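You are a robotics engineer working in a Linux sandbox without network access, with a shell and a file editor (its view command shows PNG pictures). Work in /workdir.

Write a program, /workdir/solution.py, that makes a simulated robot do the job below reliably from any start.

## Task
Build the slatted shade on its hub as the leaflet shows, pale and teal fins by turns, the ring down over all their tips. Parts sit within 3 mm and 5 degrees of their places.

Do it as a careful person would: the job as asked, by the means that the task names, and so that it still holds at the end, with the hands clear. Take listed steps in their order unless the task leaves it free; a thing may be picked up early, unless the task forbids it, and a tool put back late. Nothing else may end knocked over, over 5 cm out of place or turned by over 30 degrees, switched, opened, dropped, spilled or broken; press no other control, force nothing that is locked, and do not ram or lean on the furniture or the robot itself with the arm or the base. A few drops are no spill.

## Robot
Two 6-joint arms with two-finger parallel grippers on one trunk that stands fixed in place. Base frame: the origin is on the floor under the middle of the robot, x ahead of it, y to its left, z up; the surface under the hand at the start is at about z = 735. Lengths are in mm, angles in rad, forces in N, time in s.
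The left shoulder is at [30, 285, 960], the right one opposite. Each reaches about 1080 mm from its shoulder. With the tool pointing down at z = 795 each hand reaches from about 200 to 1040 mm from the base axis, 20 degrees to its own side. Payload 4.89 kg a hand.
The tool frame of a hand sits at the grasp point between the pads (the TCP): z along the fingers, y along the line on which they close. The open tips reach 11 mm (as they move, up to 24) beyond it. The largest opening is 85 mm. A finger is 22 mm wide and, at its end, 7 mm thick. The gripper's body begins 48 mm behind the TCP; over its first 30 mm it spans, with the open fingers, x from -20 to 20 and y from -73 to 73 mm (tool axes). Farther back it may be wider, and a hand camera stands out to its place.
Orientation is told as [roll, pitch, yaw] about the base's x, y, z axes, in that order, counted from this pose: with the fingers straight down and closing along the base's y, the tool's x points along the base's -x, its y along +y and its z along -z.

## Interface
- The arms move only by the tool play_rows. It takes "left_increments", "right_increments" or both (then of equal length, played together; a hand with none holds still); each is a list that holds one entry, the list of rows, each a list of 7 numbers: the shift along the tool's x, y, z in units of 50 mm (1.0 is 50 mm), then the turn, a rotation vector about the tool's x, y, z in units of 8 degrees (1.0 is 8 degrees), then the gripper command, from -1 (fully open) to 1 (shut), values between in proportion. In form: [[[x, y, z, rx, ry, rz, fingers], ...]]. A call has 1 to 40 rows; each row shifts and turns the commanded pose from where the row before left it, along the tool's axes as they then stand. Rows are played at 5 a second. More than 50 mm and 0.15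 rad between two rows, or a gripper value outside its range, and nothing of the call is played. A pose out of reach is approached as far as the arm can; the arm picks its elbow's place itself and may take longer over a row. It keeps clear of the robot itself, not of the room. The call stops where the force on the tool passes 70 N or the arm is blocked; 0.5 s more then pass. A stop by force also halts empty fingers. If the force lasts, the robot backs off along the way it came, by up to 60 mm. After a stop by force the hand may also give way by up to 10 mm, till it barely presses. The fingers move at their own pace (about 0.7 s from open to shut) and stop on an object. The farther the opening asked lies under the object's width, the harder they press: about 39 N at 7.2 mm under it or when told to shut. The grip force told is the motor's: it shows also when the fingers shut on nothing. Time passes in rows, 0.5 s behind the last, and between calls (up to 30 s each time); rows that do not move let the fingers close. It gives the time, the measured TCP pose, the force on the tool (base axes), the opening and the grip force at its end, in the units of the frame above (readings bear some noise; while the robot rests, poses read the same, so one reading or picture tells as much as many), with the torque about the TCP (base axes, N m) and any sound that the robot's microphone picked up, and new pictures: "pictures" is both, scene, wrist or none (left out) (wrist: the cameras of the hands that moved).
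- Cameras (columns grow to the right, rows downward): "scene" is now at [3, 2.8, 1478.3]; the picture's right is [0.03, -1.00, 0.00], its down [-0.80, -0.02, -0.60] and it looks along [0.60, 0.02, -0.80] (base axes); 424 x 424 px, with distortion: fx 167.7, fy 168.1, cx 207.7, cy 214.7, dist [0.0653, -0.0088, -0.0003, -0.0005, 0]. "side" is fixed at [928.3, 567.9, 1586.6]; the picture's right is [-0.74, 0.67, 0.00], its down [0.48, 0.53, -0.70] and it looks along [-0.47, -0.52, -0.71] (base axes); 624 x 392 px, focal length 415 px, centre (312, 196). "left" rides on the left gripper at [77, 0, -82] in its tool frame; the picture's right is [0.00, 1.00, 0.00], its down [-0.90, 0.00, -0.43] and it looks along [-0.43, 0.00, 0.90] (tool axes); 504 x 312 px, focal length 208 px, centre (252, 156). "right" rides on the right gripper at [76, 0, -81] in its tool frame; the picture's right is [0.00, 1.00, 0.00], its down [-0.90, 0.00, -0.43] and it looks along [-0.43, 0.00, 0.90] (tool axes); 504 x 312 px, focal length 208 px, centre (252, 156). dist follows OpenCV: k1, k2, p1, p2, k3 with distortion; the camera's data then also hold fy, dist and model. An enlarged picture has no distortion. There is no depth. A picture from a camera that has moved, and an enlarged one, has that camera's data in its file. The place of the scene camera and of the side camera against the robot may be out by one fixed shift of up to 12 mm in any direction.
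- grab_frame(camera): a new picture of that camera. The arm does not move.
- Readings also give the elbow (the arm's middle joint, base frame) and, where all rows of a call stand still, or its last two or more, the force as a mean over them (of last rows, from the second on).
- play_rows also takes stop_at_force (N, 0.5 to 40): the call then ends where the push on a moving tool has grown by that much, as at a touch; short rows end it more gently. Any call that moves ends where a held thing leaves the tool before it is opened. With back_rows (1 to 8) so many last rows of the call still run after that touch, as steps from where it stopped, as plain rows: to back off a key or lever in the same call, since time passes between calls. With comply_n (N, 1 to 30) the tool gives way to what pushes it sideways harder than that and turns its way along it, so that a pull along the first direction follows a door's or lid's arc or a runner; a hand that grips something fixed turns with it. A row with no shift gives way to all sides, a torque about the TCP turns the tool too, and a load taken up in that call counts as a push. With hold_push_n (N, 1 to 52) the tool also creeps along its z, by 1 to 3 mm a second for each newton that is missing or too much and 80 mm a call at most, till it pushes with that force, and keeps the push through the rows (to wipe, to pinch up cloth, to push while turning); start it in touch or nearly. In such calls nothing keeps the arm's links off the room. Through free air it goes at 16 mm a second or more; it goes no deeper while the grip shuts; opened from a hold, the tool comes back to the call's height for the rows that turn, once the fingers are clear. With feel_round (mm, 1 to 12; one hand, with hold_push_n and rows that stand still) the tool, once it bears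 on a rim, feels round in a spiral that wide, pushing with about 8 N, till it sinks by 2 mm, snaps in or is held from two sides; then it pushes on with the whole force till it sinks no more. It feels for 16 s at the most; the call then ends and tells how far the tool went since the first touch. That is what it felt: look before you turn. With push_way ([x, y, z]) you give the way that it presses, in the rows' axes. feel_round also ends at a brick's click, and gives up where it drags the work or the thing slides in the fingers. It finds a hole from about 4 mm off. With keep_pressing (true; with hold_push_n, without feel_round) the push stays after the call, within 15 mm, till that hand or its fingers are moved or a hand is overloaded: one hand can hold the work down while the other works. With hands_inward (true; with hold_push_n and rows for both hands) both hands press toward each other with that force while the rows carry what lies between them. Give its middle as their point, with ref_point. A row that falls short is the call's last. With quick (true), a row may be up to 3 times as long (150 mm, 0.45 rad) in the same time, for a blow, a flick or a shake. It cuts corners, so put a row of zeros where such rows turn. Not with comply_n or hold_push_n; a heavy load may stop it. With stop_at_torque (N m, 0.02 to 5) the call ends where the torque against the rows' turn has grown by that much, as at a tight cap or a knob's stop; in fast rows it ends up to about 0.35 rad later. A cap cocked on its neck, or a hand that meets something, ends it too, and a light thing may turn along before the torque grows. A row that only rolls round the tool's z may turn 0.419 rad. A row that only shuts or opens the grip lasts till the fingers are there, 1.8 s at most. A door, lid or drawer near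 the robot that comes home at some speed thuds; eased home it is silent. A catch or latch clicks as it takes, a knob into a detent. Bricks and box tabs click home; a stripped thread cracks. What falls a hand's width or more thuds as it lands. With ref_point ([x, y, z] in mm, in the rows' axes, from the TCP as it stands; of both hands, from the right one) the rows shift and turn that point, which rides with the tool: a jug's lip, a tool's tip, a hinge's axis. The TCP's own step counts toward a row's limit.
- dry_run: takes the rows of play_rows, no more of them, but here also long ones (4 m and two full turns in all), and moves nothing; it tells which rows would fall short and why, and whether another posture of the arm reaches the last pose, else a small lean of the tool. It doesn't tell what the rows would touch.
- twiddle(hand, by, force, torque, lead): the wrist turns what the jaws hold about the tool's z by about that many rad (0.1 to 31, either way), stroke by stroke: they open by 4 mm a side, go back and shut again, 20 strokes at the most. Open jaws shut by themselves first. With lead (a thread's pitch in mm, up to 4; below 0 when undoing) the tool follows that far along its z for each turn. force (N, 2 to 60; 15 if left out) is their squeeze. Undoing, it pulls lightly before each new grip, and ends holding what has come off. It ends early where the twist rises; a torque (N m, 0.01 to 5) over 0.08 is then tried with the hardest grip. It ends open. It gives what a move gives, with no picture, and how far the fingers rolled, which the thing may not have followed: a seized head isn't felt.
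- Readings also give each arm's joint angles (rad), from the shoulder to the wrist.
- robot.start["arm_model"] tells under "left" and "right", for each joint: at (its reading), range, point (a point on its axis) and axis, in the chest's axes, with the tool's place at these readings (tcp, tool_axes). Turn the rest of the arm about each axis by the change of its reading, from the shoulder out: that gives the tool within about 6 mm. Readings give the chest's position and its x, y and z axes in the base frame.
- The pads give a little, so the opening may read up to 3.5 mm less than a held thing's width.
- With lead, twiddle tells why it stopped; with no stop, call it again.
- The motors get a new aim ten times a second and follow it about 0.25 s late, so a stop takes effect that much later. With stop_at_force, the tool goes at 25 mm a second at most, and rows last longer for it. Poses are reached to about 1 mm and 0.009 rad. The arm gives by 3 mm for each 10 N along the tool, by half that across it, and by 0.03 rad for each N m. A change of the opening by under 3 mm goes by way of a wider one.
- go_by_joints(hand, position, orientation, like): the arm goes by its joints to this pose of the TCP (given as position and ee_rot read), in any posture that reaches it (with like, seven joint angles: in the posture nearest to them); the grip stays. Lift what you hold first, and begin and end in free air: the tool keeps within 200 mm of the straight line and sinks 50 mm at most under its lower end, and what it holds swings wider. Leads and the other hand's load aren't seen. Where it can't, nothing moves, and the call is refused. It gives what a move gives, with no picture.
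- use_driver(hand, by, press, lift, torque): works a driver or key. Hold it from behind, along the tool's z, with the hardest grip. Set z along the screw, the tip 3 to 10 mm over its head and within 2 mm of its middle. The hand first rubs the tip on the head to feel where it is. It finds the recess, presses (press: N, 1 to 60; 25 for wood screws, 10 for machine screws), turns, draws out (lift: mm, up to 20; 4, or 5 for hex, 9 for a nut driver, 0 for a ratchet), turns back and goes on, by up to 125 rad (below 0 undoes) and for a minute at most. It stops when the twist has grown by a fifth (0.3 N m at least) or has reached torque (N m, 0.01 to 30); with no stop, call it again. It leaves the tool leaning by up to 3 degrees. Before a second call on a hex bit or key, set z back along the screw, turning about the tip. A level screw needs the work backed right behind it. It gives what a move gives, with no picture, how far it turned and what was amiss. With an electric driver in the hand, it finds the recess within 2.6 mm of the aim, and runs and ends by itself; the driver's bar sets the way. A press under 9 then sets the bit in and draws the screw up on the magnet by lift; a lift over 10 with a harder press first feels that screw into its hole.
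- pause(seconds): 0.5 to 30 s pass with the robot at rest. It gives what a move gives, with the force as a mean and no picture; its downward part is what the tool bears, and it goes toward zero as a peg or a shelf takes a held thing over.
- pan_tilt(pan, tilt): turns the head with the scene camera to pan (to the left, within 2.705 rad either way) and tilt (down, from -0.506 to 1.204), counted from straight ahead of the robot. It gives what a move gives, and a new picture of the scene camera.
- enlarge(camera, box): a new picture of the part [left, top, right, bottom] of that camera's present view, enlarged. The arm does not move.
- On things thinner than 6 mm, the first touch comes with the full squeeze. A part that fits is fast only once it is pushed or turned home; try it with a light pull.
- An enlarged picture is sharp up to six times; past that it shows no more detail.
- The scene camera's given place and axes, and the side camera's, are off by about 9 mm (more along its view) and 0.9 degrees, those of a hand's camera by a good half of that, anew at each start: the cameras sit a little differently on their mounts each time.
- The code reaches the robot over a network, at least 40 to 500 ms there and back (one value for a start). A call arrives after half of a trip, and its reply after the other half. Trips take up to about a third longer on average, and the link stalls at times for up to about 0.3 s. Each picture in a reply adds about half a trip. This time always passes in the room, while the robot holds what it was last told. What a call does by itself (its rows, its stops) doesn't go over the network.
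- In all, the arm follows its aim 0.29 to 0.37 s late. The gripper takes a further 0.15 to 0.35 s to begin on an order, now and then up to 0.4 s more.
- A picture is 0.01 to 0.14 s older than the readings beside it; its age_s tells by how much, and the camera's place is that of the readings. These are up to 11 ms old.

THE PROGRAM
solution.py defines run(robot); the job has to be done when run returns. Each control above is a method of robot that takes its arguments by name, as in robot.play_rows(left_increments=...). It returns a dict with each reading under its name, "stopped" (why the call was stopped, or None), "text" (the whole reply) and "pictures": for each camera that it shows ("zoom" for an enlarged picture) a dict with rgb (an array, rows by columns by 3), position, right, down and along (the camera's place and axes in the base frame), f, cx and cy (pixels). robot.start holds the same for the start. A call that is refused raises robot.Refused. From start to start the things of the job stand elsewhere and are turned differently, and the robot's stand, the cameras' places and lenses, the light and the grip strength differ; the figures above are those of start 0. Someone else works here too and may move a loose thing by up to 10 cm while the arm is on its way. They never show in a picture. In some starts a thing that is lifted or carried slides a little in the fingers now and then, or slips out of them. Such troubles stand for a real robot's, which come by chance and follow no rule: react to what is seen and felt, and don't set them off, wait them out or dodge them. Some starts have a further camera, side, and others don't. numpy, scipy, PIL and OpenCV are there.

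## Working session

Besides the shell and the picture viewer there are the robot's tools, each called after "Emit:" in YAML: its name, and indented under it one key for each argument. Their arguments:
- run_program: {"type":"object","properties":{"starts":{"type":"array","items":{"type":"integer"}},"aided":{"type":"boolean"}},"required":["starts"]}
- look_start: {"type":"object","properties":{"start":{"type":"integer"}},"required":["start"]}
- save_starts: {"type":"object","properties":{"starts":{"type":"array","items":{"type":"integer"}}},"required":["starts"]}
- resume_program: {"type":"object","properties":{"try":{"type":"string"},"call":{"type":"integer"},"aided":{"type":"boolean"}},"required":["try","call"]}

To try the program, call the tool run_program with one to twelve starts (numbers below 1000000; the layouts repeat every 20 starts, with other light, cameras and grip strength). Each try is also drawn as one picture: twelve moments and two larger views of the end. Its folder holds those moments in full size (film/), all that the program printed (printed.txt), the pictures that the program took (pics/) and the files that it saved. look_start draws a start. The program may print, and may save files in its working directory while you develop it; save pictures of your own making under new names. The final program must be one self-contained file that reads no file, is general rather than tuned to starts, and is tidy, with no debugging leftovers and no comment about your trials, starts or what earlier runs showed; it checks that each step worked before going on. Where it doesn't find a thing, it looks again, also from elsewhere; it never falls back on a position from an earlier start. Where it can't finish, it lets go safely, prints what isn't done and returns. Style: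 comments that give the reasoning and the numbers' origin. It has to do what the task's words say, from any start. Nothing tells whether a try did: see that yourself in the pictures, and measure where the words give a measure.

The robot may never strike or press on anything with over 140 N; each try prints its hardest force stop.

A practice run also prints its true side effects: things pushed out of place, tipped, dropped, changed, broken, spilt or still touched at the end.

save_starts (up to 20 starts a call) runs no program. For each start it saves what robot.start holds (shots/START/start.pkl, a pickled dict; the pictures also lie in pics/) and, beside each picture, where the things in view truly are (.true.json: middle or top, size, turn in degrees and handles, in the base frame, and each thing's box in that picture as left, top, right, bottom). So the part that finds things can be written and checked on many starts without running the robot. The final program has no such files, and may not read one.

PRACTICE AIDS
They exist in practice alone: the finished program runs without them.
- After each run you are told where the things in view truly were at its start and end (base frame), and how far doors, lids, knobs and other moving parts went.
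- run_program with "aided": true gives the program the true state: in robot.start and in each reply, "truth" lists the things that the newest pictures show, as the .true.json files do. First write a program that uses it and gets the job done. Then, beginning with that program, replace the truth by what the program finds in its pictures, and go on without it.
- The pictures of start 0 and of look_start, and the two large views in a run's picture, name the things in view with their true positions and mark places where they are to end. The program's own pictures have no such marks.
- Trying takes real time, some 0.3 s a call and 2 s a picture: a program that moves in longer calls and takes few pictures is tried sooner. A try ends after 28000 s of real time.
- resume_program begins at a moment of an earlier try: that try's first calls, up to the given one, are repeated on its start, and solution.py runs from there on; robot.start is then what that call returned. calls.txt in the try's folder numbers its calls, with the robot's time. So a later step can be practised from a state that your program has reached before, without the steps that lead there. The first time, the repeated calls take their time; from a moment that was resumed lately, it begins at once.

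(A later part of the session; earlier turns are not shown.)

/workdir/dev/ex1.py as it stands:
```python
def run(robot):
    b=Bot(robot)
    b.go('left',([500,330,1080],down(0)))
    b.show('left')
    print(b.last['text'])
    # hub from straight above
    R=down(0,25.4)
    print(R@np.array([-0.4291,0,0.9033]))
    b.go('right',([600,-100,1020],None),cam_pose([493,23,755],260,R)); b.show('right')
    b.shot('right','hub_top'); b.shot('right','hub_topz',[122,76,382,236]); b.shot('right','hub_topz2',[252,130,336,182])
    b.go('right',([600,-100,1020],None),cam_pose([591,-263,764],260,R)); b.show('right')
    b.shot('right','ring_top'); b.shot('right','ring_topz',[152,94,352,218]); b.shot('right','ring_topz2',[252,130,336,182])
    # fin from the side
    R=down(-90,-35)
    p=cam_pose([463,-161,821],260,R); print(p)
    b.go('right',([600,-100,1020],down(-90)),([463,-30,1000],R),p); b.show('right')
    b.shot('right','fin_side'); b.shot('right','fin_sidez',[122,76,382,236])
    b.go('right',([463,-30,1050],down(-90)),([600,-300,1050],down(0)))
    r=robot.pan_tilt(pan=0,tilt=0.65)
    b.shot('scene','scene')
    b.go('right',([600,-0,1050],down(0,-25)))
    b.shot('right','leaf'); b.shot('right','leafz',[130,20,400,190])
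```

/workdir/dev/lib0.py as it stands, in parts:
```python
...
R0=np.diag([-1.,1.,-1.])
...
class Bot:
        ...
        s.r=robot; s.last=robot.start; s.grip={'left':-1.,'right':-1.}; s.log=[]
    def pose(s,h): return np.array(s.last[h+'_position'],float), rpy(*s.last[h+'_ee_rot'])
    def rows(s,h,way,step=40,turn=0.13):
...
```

View /workdir/pics/a.png

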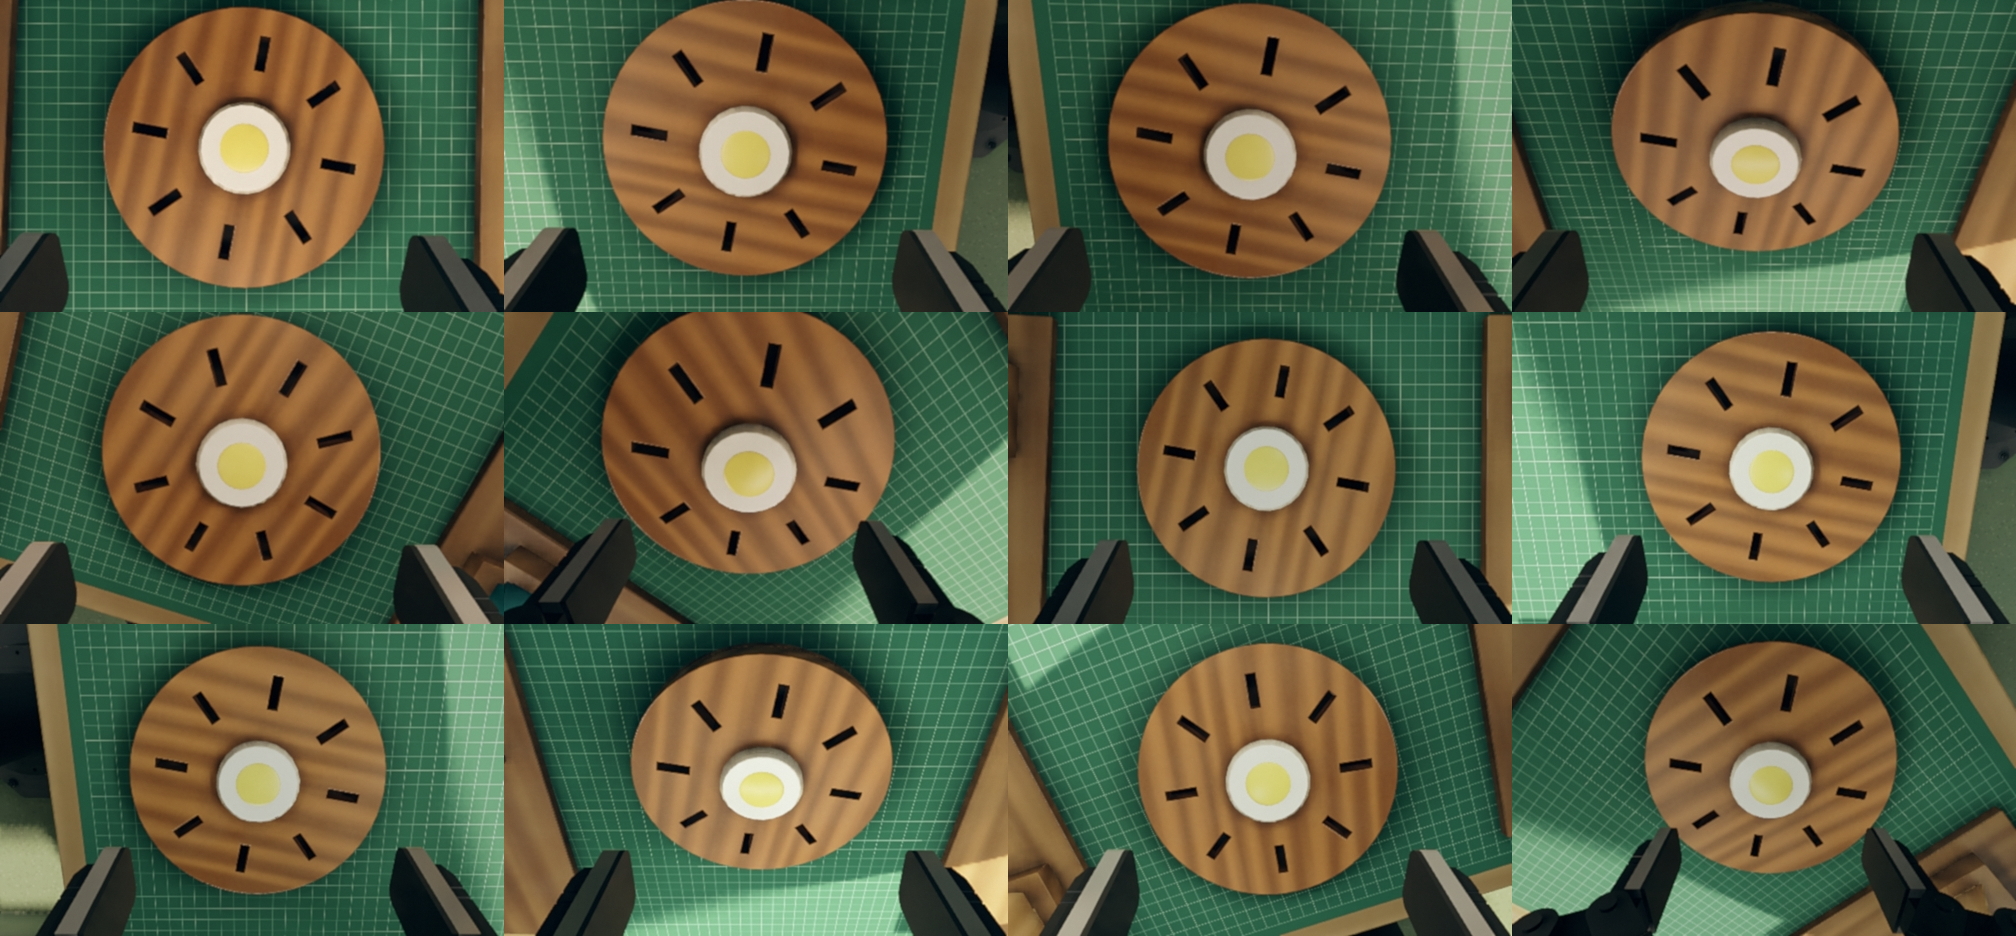

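```bash
cd /workdir; cat > dev/eng.py <<'E'
import numpy as np, cv2, pickle, glob
from scipy.spatial.transform import Rotation as Rot
from scipy.optimize import least_squares
from scipy.ndimage import gaussian_filter1d
def rz(a): return np.array([[np.cos(a),-np.sin(a),0],[np.sin(a),np.cos(a),0],[0,0,1.]])
class Pic:
    def __init__(s,d,fix=None):
        s.d=d; s.rgb=d['rgb']; s.f,s.cx,s.cy=d['f'],d['cx']-.5,d['cy']-.5
        s.p0=np.array(d['position'],float); s.R0=Rot.from_matrix(np.array([d['right'],d['down'],d['along']]).T).as_matrix()
        s.fix=np.zeros(6) if fix is None else fix
        s.img=np.log(s.rgb.astype(np.float32)+25)
    def pose(s,fix=None):
        fix=s.fix if fix is None else fix
        return s.p0+s.R0@fix[:3], s.R0@Rot.from_rotvec(fix[3:6]).as_matrix()
    def proj(s,P,fix=None):
        p,R=s.pose(fix); q=(np.asarray(P,float)-p)@R
        k=1+(fix[6] if fix is not None and len(fix)>6 else 0)
        return q[...,:2]/np.maximum(q[...,2:],1)*s.f*k+[s.cx,s.cy]
    def ray(s,uv):
        p,R=s.pose(); uv=np.asarray(uv,float)
        return p,np.concatenate([(uv-[s.cx,s.cy])/s.f,np.ones(uv.shape[:-1]+(1,))],-1)@R.T
    def on_plane(s,uv,z):
        p,d=s.ray(uv); return p+d*((z-p[2])/d[...,2:])
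    def sample(s,uv,img=None):
        uv=uv.astype(np.float32); return cv2.remap(s.img if img is None else img,uv[...,0],uv[...,1],cv2.INTER_LINEAR,borderMode=cv2.BORDER_REPLICATE)
def load(f,fix=None): return Pic(pickle.load(open(f,'rb')),fix)
def edges(pic,P,T,N,reach,sign=0):
    a=pic.proj(P); t=pic.proj(P+T*.5)-a; t/=np.linalg.norm(t,axis=1,keepdims=True)
    n=np.c_[-t[:,1],t[:,0]]; n*=np.sign(((pic.proj(P+N*.5)-a)*n).sum(1))[:,None]
    k=np.arange(-reach-2,reach+2.01,.5)
    pr=sum(pic.sample(a[:,None]+n[:,None]*k[None,:,None]+t[:,None]*j) for j in(-1,0,1))/3
    g=gaussian_filter1d(pr,1.6,axis=1,order=1)
    sc=np.linalg.norm(g,axis=2) if sign==0 else sign*g[...,0]
    sc=sc[:,3:-3];k=k[3:-3]
    i=np.clip(np.argmax(sc,1),1,len(k)-2); r=np.arange(len(i))
    l,m,h=sc[r,i-1],sc[r,i],sc[r,i+1]
    off=k[i]+.5*np.clip(.5*(l-h)/np.minimum(l-2*m+h,-1e-9),-1,1)
    H,W=pic.rgb.shape[:2]
    ok=(m>0.01)&(m>=l)&(m>=h)&(a[:,0]>3)&(a[:,0]<W-4)&(a[:,1]>3)&(a[:,1]<H-4)
    return a+n*off[:,None],n,ok
def slots(Rm,L,W):
    P=[];T=[];N=[]
    for k in range(8):
        Q=rz(k*np.pi/4)
        for sg in(-1,1):
            for u in np.linspace(-.38,.38,7): P.append(Q@[Rm+u*L,sg*W/2,0]);T.append(Q@[1,0,0]);N.append(Q@[0,sg,0])
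            for u in (-.2,0,.2): P.append(Q@[Rm+sg*L/2,u*W,0]);T.append(Q@[0,1,0]);N.append(Q@[sg,0,0])
    return np.array(P),np.array(T),np.array(N)
def circle(R,z=0,n=90):
    a=np.arange(n)*2*np.pi/n; N=np.c_[np.cos(a),np.sin(a),0*a]
    return N*R+[0,0,z],np.c_[-np.sin(a),np.cos(a),0*a],N
E
cat > dev/cal.py <<'E'
from eng import *
pics={h:[load(f) for f in sorted(glob.glob(f'../runs/006_start0/cal_{h}*.pkl'))] for h in('left','right')}
for h in pics:
    for p in pics[h]: print(h,p.p0,p.f,p.cx,p.cy,p.d['state'][h+'_position'],p.d['state'][h+'_ee_rot'])
# per-picture fits
def fitone(p):
    best=None
    # coarse: darkness template
    for z in (745,755,765,775):
      for dx in np.arange(-16,17,2):
        for dy in np.arange(-16,17,2):
            a=np.radians(-10+45*np.arange(8))
            P=np.concatenate([np.c_[493+dx+r*np.cos(a),23+dy+r*np.sin(a),z+0*a] for r in(50,56,62)])
            v=p.sample(p.proj(P)[None])[0,:,0].mean()
            if best is None or v<best[0]: best=(v,[493+dx,23+dy,z,np.radians(-10),0,0])
    x=np.array(best[1],float); P,T,N=slots(56,19.6,6.6)
    Q=lambda x:rz(x[3])@Rot.from_rotvec([x[4],x[5],0]).as_matrix()
    for reach in(7,5,3,2):
        e,n,ok=edges(p,P@Q(x).T+x[:3],T@Q(x).T,N@Q(x).T,reach,1)
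        r=least_squares(lambda x:((p.proj(P@Q(x).T+x[:3])-e)*n).sum(1)[ok],x,loss='cauchy',f_scale=.7); x=r.x
    print(np.round(x[:3],2),np.round(np.degrees(x[3:]),2),np.median(abs(r.fun)))
    p.obs=(e,n,ok); p.rim=edges(p,*[a@Q(x).T+(x[:3] if i==0 else 0) for i,a in enumerate(circle(82))],4)
for h in pics:
    for p in pics[h]: fitone(p)
for usef in (0,1):
  for h in pics:
    def res(v):
        P,_,_=slots(*v[4:7]); P=P@rz(v[3]).T+v[:3]; C=circle(v[7])[0]@rz(v[3]).T+v[:3]
        fx=v[8:15]*[1,1,1,1,1,1,usef]
        return np.concatenate([((p.proj(P,fx)-p.obs[0])*p.obs[1]).sum(1)[p.obs[2]] for p in pics[h]]+[((p.proj(C,fx)-p.rim[0])*p.rim[1]).sum(1)[p.rim[2]] for p in pics[h]])
    r=least_squares(res,[493,23,755,np.radians(-10),56,19.6,6.6,82]+[0]*7,loss='cauchy',f_scale=.7,x_scale='jac')
    print(h,np.round(r.x[:3],2),np.degrees(r.x[3]).round(2),r.x[4:8].round(2),r.x[8:11].round(2),np.degrees(r.x[11:14]).round(3),r.x[14].round(4),np.median(abs(r.fun)))
    if not usef: np.save(f'fix0_{h}.npy',r.x[8:14])
E
cd dev; python3 cal.py
```

```text
left [ 491.5   21.8 1016.4] 426.7 252.5 155.5 [526.7, 22.1, 909.9] [-0.002, 0.433, -0.004]
left [494.2 -41.2 986.3] 393.1 252.4 156.4 [493.4, 21.0, 892.6] [0.005, 0.176, 1.571]
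left [493.7  85.9 987. ] 393.1 252.4 156.4 [493.4, 25.8, 892.9] [0.0, 0.181, -1.567]
left [347.2  22.3 956.5] 408.0 252.5 156.5 [436.7, 22.7, 889.5] [-0.003, -0.178, 0.002]
left [556.5  44.6 999. ] 408.0 252.5 156.5 [498.0, 24.3, 905.4] [0.0, 0.175, -2.794]
left [440.3  74.7 908.9] 278.4 252.2 156.2 [494.1, 21.1, 827.0] [0.0, 0.004, -0.784]
right [ 490.    23.4 1014.8] 426.7 252.5 155.5 [524.8, 23.2, 909.0] [-0.007, 0.436, -0.004]
right [494.5 -42.2 985.1] 393.1 252.4 156.4 [494.5, 20.2, 892.2] [0.0, 0.171, 1.573]
right [493.7  86.8 987.6] 393.1 252.4 156.4 [493.3, 26.4, 894.6] [-0.003, 0.177, -1.569]
right [348.1  23.  957.1] 408.0 252.5 156.5 [437.4, 23.0, 890.8] [-0.004, -0.178, -0.002]
right [5.572e+02 4.000e-01 9.930e+02] 408.0 252.5 156.5 [498.9, 22.4, 900.4] [0.0, 0.168, 2.791]
right [441.1 -30.4 911.4] 278.4 252.2 156.2 [495.3, 24.1, 830.4] [-0.003, -0.004, 0.784]
[489.1   15.62 767.11] [-10.96   0.02  -1.57] 0.48063687430584845
[499.23  15.75 765.35] [-11.47  -0.63  -0.63] 0.47757777460898365
[487.5   27.62 765.42] [-10.84   0.19   0.61] 0.4450992043197312
[484.97  15.79 762.59] [-10.93  -0.52   0.34] 0.38116066493390455
[496.87  29.52 765.49] [-11.54   1.     0.12] 0.44969158126647557
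[485.06  23.51 764.23] [-11.67  -0.26   0.66] 0.39206489928307753
[491.82  24.59 743.9 ] [-10.47  -0.29  -1.51] 0.5356011080080092
[489.92  24.41 744.15] [-10.87  -0.68  -0.35] 0.49565986314581967
[495.9   19.02 744.18] [-10.91   0.3    0.42] 0.4802871524186614
[500.12  24.46 745.65] [-11.01  -0.43   0.33] 0.5145992891099833
[489.31  20.26 743.91] [-10.81   0.12  -0.15] 0.5026899213319704
[494.79  27.68 744.58] [-10.92  -0.62   0.28] 0.4935269728535314
left [493.32  21.74 757.15] -10.43 [56.06 19.7   5.41 82.25] [1.92 2.76 9.22] [-0.192  0.975 -0.526] 0.0 0.18099284825099535
right [493.    21.72 757.14] -10.76 [56.44 19.8   5.45 82.78] [ -3.68  -0.33 -15.25] [-0.254  0.176  0.244] 0.0 0.1640064790398742
left [493.32  21.74 757.11] -10.43 [55.94 19.66  5.4  82.07] [1.92 2.74 9.3 ] [-0.194  0.972 -0.524] 0.0021 0.18436992076806563
right [493.    21.72 757.14] -10.76 [56.43 19.8   5.45 82.77] [ -3.68  -0.33 -15.24] [-0.254  0.176  0.245] 0.0002 0.16409831588366947
```

```bash
cd /workdir/dev; sed -i 's/s.img=np.log(s.rgb.astype(np.float32)+25)/s.img=s.rgb.astype(np.float32)\/150/' eng.py
sed -i 's/P,_,_=slots(\*v\[4:7\])/P,_,_=slots(56,*v[5:7])/; s/for usef in (0,1)/for usef in (0,)/; s/^    for p in pics\[h\]: print.*/    pass/; s/^    print(np.round(x\[:3\].*//' cal.py; python3 cal.py
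cat > g1.py <<'E'
from eng import *
fr=np.load('fix0_right.npy'); fl=np.load('fix0_left.npy')
p=load('../runs/003_start0/ring_topz.pkl',fr)
v=np.array([591,-263,np.radians(-3),49,14.5,7,66,32.5])
def model(v):
    parts=[slots(*v[3:6]),circle(v[6]),circle(v[7])]
    P,T,N=[np.concatenate([q[i] for q in parts]) for i in range(3)]
    Q=rz(v[2]); return P@Q.T+[v[0],v[1],764],T@Q.T,N@Q.T
for reach in (6,4,3,2):
    e,n,ok=edges(p,*model(v),reach)
    r=least_squares(lambda v:((p.proj(model(v)[0])-e)*n).sum(1)[ok],v,loss='cauchy',f_scale=.5);v=r.x
print(v.round(2),np.degrees(v[2]),np.median(abs(r.fun)))
# fin outline rectified on plane y=-58.1+3
ims=[]
for nm in ('finz','finz1','finz2','finz3'):
    p=load(f'../runs/004_start0/{nm}.pkl',fl)
    X,Z=np.meshgrid(np.arange(470,550,1/6),np.arange(1075,905,-1/6))
    im=p.sample(p.proj(np.stack([X,0*X-55.1,Z],-1)),p.rgb)[...,::-1]
    im=np.clip((im/255.)**.7*1.5*255,0,255).astype(np.uint8).copy()
    for x in range(470,550,10): cv2.line(im,((x-470)*6,0),((x-470)*6,12),(0,255,255)); cv2.putText(im,str(x),((x-470)*6,24),0,.35,(0,255,255))
    for z in range(910,1075,10): cv2.line(im,(0,(1075-z)*6),(12,(1075-z)*6),(0,255,255)); cv2.putText(im,str(z),(14,(1075-z)*6+4),0,.35,(0,255,255))
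    ims.append(im)
cv2.imwrite('../pics/a.png',np.hstack([ims[0],ims[1],ims[3]]))
E
python3 g1.py
```

```text
left [493.36  21.73 757.07] -10.39 [269.26  20.27   6.02  82.  ] [1.92 2.74 9.48] [-0.193  0.977 -0.551] 0.0 0.15068905056050053
right [493.02  21.72 757.11] -10.74 [-253.39   20.23    6.01   82.04] [ -3.68  -0.35 -13.52] [-0.263  0.182  0.231] 0.0 0.1456584857391151
[ 5.9091e+02 -2.6446e+02 -5.0000e-02  4.9070e+01  1.4860e+01  6.6400e+00
  6.5920e+01  3.2880e+01] -2.919686437513203 0.12431784255190378
```

View /workdir/pics/a.png

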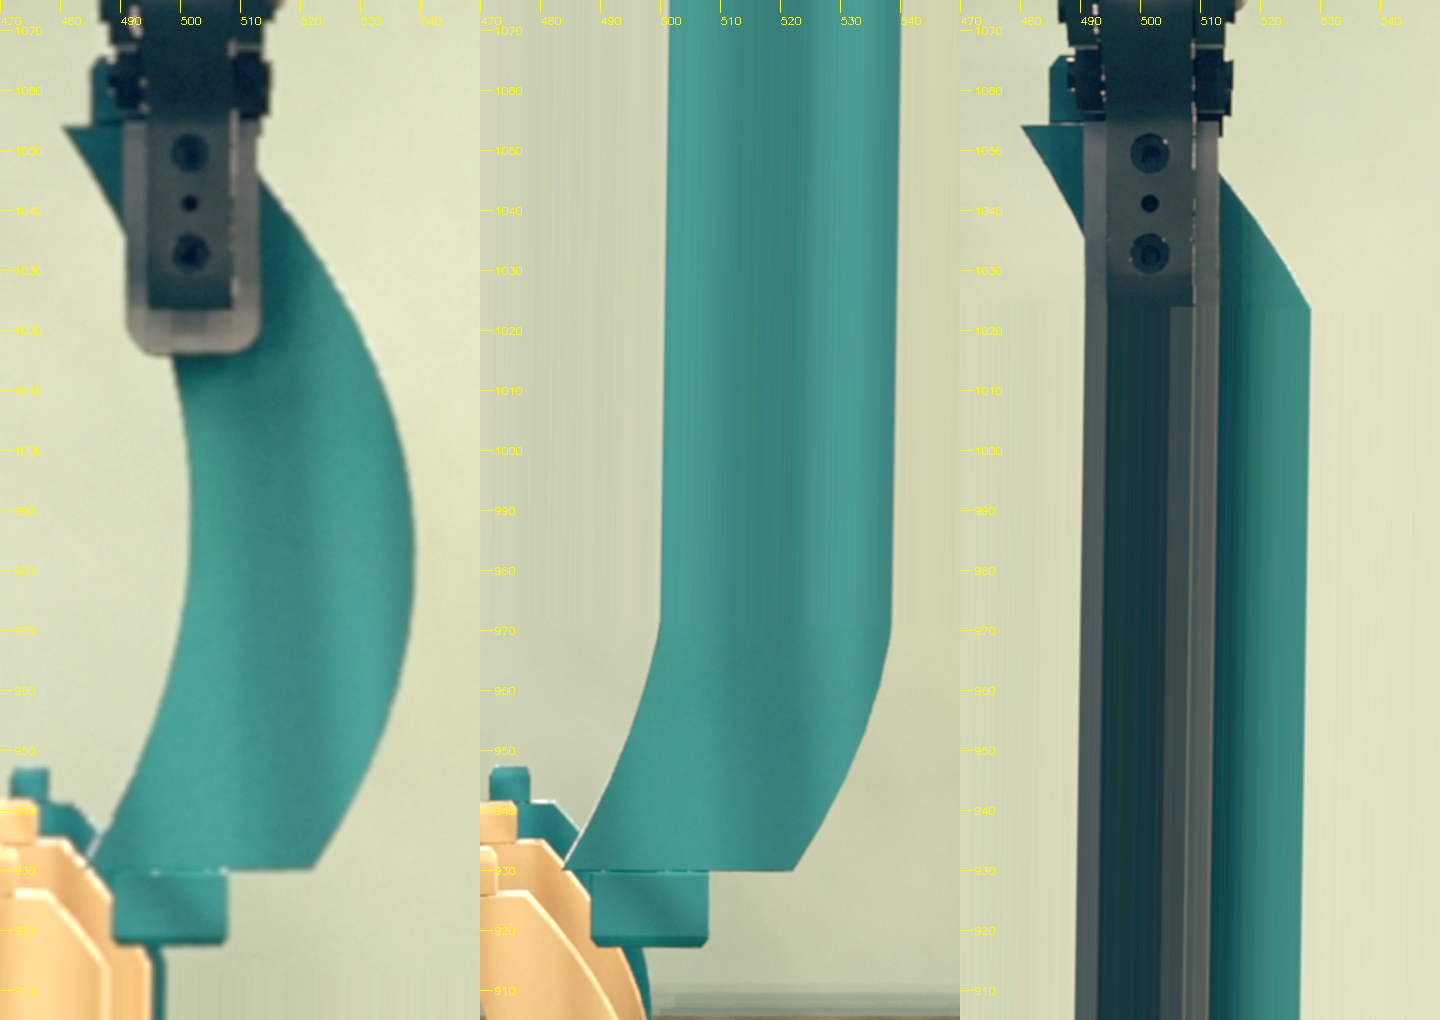

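```bash
cd /workdir/dev; cat > g2.py <<'E'
from eng import *
fr=np.load('fix0_right.npy'); fl=np.load('fix0_left.npy')
def outline(g):
    fw,fh,H,tw,th,i0,i1,ib,o0,o1,ob,ia,oa=g
    t=np.linspace(0,1,25)
    inner=np.c_[i0+(i1-i0)*t+ib*np.sin(np.pi*t)+ia*np.sin(2*np.pi*t),H*t]; outer=np.c_[o0+(o1-o0)*t+ob*np.sin(np.pi*t)+oa*np.sin(2*np.pi*t),H*t]
    V=np.vstack([[[-fw/2,0],[-fw/2,-fh],[fw/2,-fh],[fw/2,0]],outer,[[-7+tw/2,H],[-7+tw/2,H+th],[-7-tw/2,H+th],[-7-tw/2,H]],inner[::-1]])
    P=[];T=[]
    for k,(a,b) in enumerate(zip(V,np.roll(V,-1,0))):
        n=4 if k in(0,1,2,3,28,29,30,31) else 1
        for s in (np.arange(n)+1)/(n+1): P.append(a+s*(b-a)); T.append((b-a)/np.linalg.norm(b-a))
    P=np.array(P);T=np.array(T);N=np.c_[T[:,1],-T[:,0]]
    f=lambda A:np.c_[A[:,0],0*A[:,0],A[:,1]]
    return f(P),f(T),f(N)
A=[load(f'../runs/004_start0/{n}.pkl',fl) for n in('finz','finz1','finz2','finz3')]
B=[load(f'../runs/003_start0/{n}.pkl',fr) for n in('fin_sidez',)]
g=[19.7,12.7,124,13.7,12,-14.3,-18.3,20,23.7,9.7,24,0,0]
v=np.array(g+[498.3,930,0, 453,-160.4,np.radians(-3),-58.1])
def model(v,p,side=None):
    P,T,N=outline(v[:13])
    if p in A: Q=Rot.from_rotvec([0,v[15],0]).as_matrix(); o=np.array([v[13],v[19],v[14]])
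    else: Q=rz(v[18]); o=np.array([v[16],v[17],759])
    c=Q.T@(p.pose()[0]-o)
    if side is None: side=np.where(((c-P)*N).sum(1)>0,-1,1)*np.sign(c[1])
    P=P+side[:,None]*[0,2.9,0]
    return P@Q.T+o,T@Q.T,N@Q.T,side
for reach in (8,5,3,3):
    obs=[]
    for p in A+B:
        m=model(v,p); e,n,ok=edges(p,*m[:3],reach)
        if p in A: ok&=~((m[0][:,2]>1014)&(m[0][:,0]>(489 if True else 0))&(m[0][:,0]<516))
        else: ok&=m[0][:,2]>759.5
        obs.append((e,n,ok,m[3]))
    r=least_squares(lambda v:np.concatenate([((p.proj(model(v,p,s)[0])-e)*n).sum(1)[ok] for p,(e,n,ok,s) in zip(A+B,obs)]+[[(v[19]+58.1)*3]]),v,loss='cauchy',f_scale=.5,x_scale='jac');v=r.x
np.set_printoptions(suppress=True)
print(v.round(2),np.degrees(v[[15,18]]),np.median(abs(r.fun)))
ims=[]
for p in (A[0],A[1],A[3],B[0]):
    im=cv2.resize(p.rgb[...,::-1],None,fx=2,fy=2)
    for q in p.proj(model(v,p)[0]): cv2.circle(im,tuple(np.round((q+.25)*2).astype(int)),1,(0,0,255),-1)
    ims.append(im[:,250:750])
cv2.imwrite('../pics/a.png',np.hstack(ims))
# puck
p=load('../runs/003_start0/hub_topz.pkl',fr)
for z in (757,766):
  im=p.sample(p.proj(np.stack([493+np.zeros((1,160)),21.7+np.arange(0,32,.2)[None],z+np.zeros((1,160))],-1)),p.rgb)[0]
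  print(z,[(round(i*.2,1),int(im[i,2])) for i in range(110,145,2)])
E
python3 g2.py
```

```text
[  19.66   12.71  123.38   13.38   12.7   -13.15  -16.32   18.17   25.4
   11.95   22.02    0.15    0.4   498.15  929.81    0.    451.61 -162.42
   -0.05  -58.08] [ 0.14268227 -3.06310147] 0.24004372171378152
757 [(22.0, 209), (22.4, 210), (22.8, 209), (23.2, 209), (23.6, 208), (24.0, 205), (24.4, 200), (24.8, 189), (25.2, 176), (25.6, 162), (26.0, 148), (26.4, 128), (26.8, 99), (27.2, 73), (27.6, 50), (28.0, 47), (28.4, 45), (28.8, 47)]
766 [(22.0, 209), (22.4, 209), (22.8, 207), (23.2, 205), (23.6, 197), (24.0, 187), (24.4, 172), (24.8, 157), (25.2, 141), (25.6, 116), (26.0, 86), (26.4, 62), (26.8, 48), (27.2, 45), (27.6, 47), (28.0, 48), (28.4, 50), (28.8, 52)]
```

View /workdir/pics/a.png

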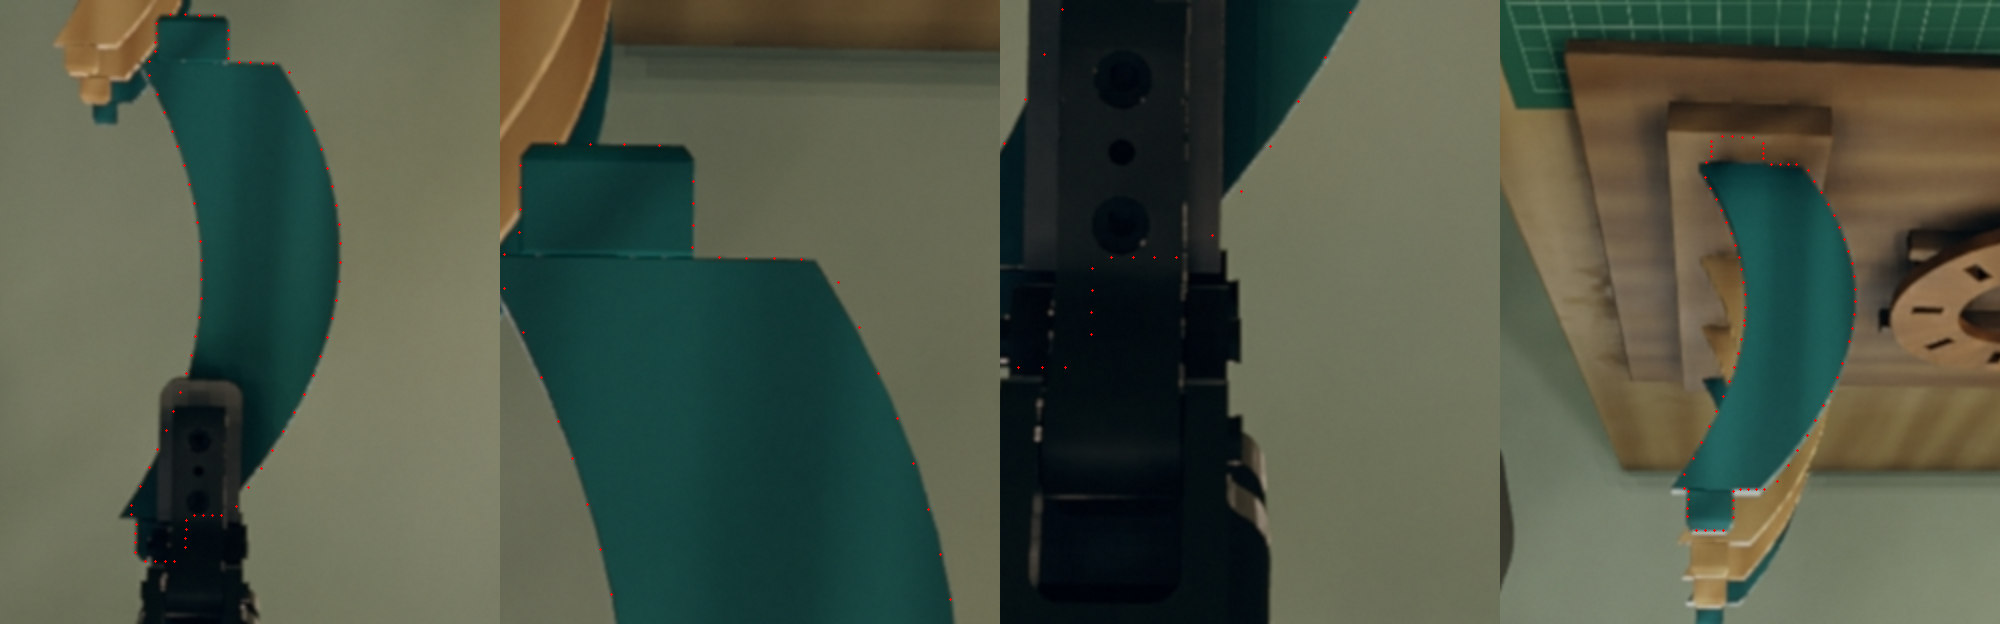

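```bash
cd /workdir/dev; python3 - <<'E'
import re
s=open('g2.py').read()
s=s.replace("ib*np.sin(np.pi*t)+ia*np.sin(2*np.pi*t)","4*t*(1-t)*(ib+ia*(2*t-1)+i4*(2*t-1)**2)").replace("ob*np.sin(np.pi*t)+oa*np.sin(2*np.pi*t)","4*t*(1-t)*(ob+oa*(2*t-1)+o4*(2*t-1)**2)")
s=s.replace("ia,oa=g","ia,oa,i4,o4=g").replace("outline(v[:13])","outline(np.r_[v[:13],v[20:22]])").replace("-58.1])","-58.1,0,0])")
open('g2.py','w').write(s)
E
python3 g2.py | head -4; cat > g3.py <<'E'
from eng import *
np.set_printoptions(suppress=True,precision=2)
fr=np.load('fix0_right.npy')
for nm in ('pre','pre2','held'):
    p=load(f'../runs/004_start0/{nm}.pkl',fr); st=p.d['state']
    R=Rot.from_euler('xyz',st['right_ee_rot']).as_matrix()@np.diag([-1.,1,-1]); t=np.array(st['right_position'])
    print(nm,t,'cam in tool',R.T@(p.p0-t),R.T@(p.pose()[0]-t))
    if nm=='held':
      for (x,z) in ((11,110),(0,80),(-2,55),(21,-14),(11,20)):
        ys=np.arange(-7,7.1,1); P=t+np.c_[x+0*ys,ys,z+0*ys]@R.T
        print(x,z,p.sample(p.proj(P)[None],p.rgb)[0][:,0])
E
python3 g3.py
```

```text
[  19.66   12.7   123.46   13.39   12.66  -14.41  -17.77   19.35   23.79
    7.94   24.66    0.15    0.47  498.15  929.81    0.    451.59 -162.12
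   -0.06  -58.09   -0.26    0.46] [ 0.14620115 -3.54715842] 0.14073331405251382
757 [(22.0, 209), (22.4, 210), (22.8, 209), (23.2, 209), (23.6, 208), (24.0, 205), (24.4, 200), (24.8, 189), (25.2, 176), (25.6, 162), (26.0, 148), (26.4, 128), (26.8, 99), (27.2, 73), (27.6, 50), (28.0, 47), (28.4, 45), (28.8, 47)]
pre [ 455.4 -161.6  950.2] cam in tool [ 76.11  -0.25 -81.15] [ 82.22  -3.89 -93.23]
pre2 [ 455.1 -160.1  870.1] cam in tool [ 76.21  -0.85 -81.13] [ 82.34  -4.5  -93.19]
held [ 453.7 -162.3  900.2] cam in tool [ 76.33  -0.43 -81.05] [ 82.44  -4.09 -93.12]
11 110 [110 108 104  88  49  17   6   6  12  30  66 105 115 115 116]
0 80 [110 110 105  82  41  13   6   8  21  57  98 113 113 113 112]
-2 55 [124 121 114  87  37   7   4   5  15  53  95 110 111 114 117]
21 -14 [16 14 13  0  3  1  0  1  1  7 29 32 31 32 17]
11 20 [57 58 53 25  6  4  2  6 25 37 37 57 60 61 61]
```

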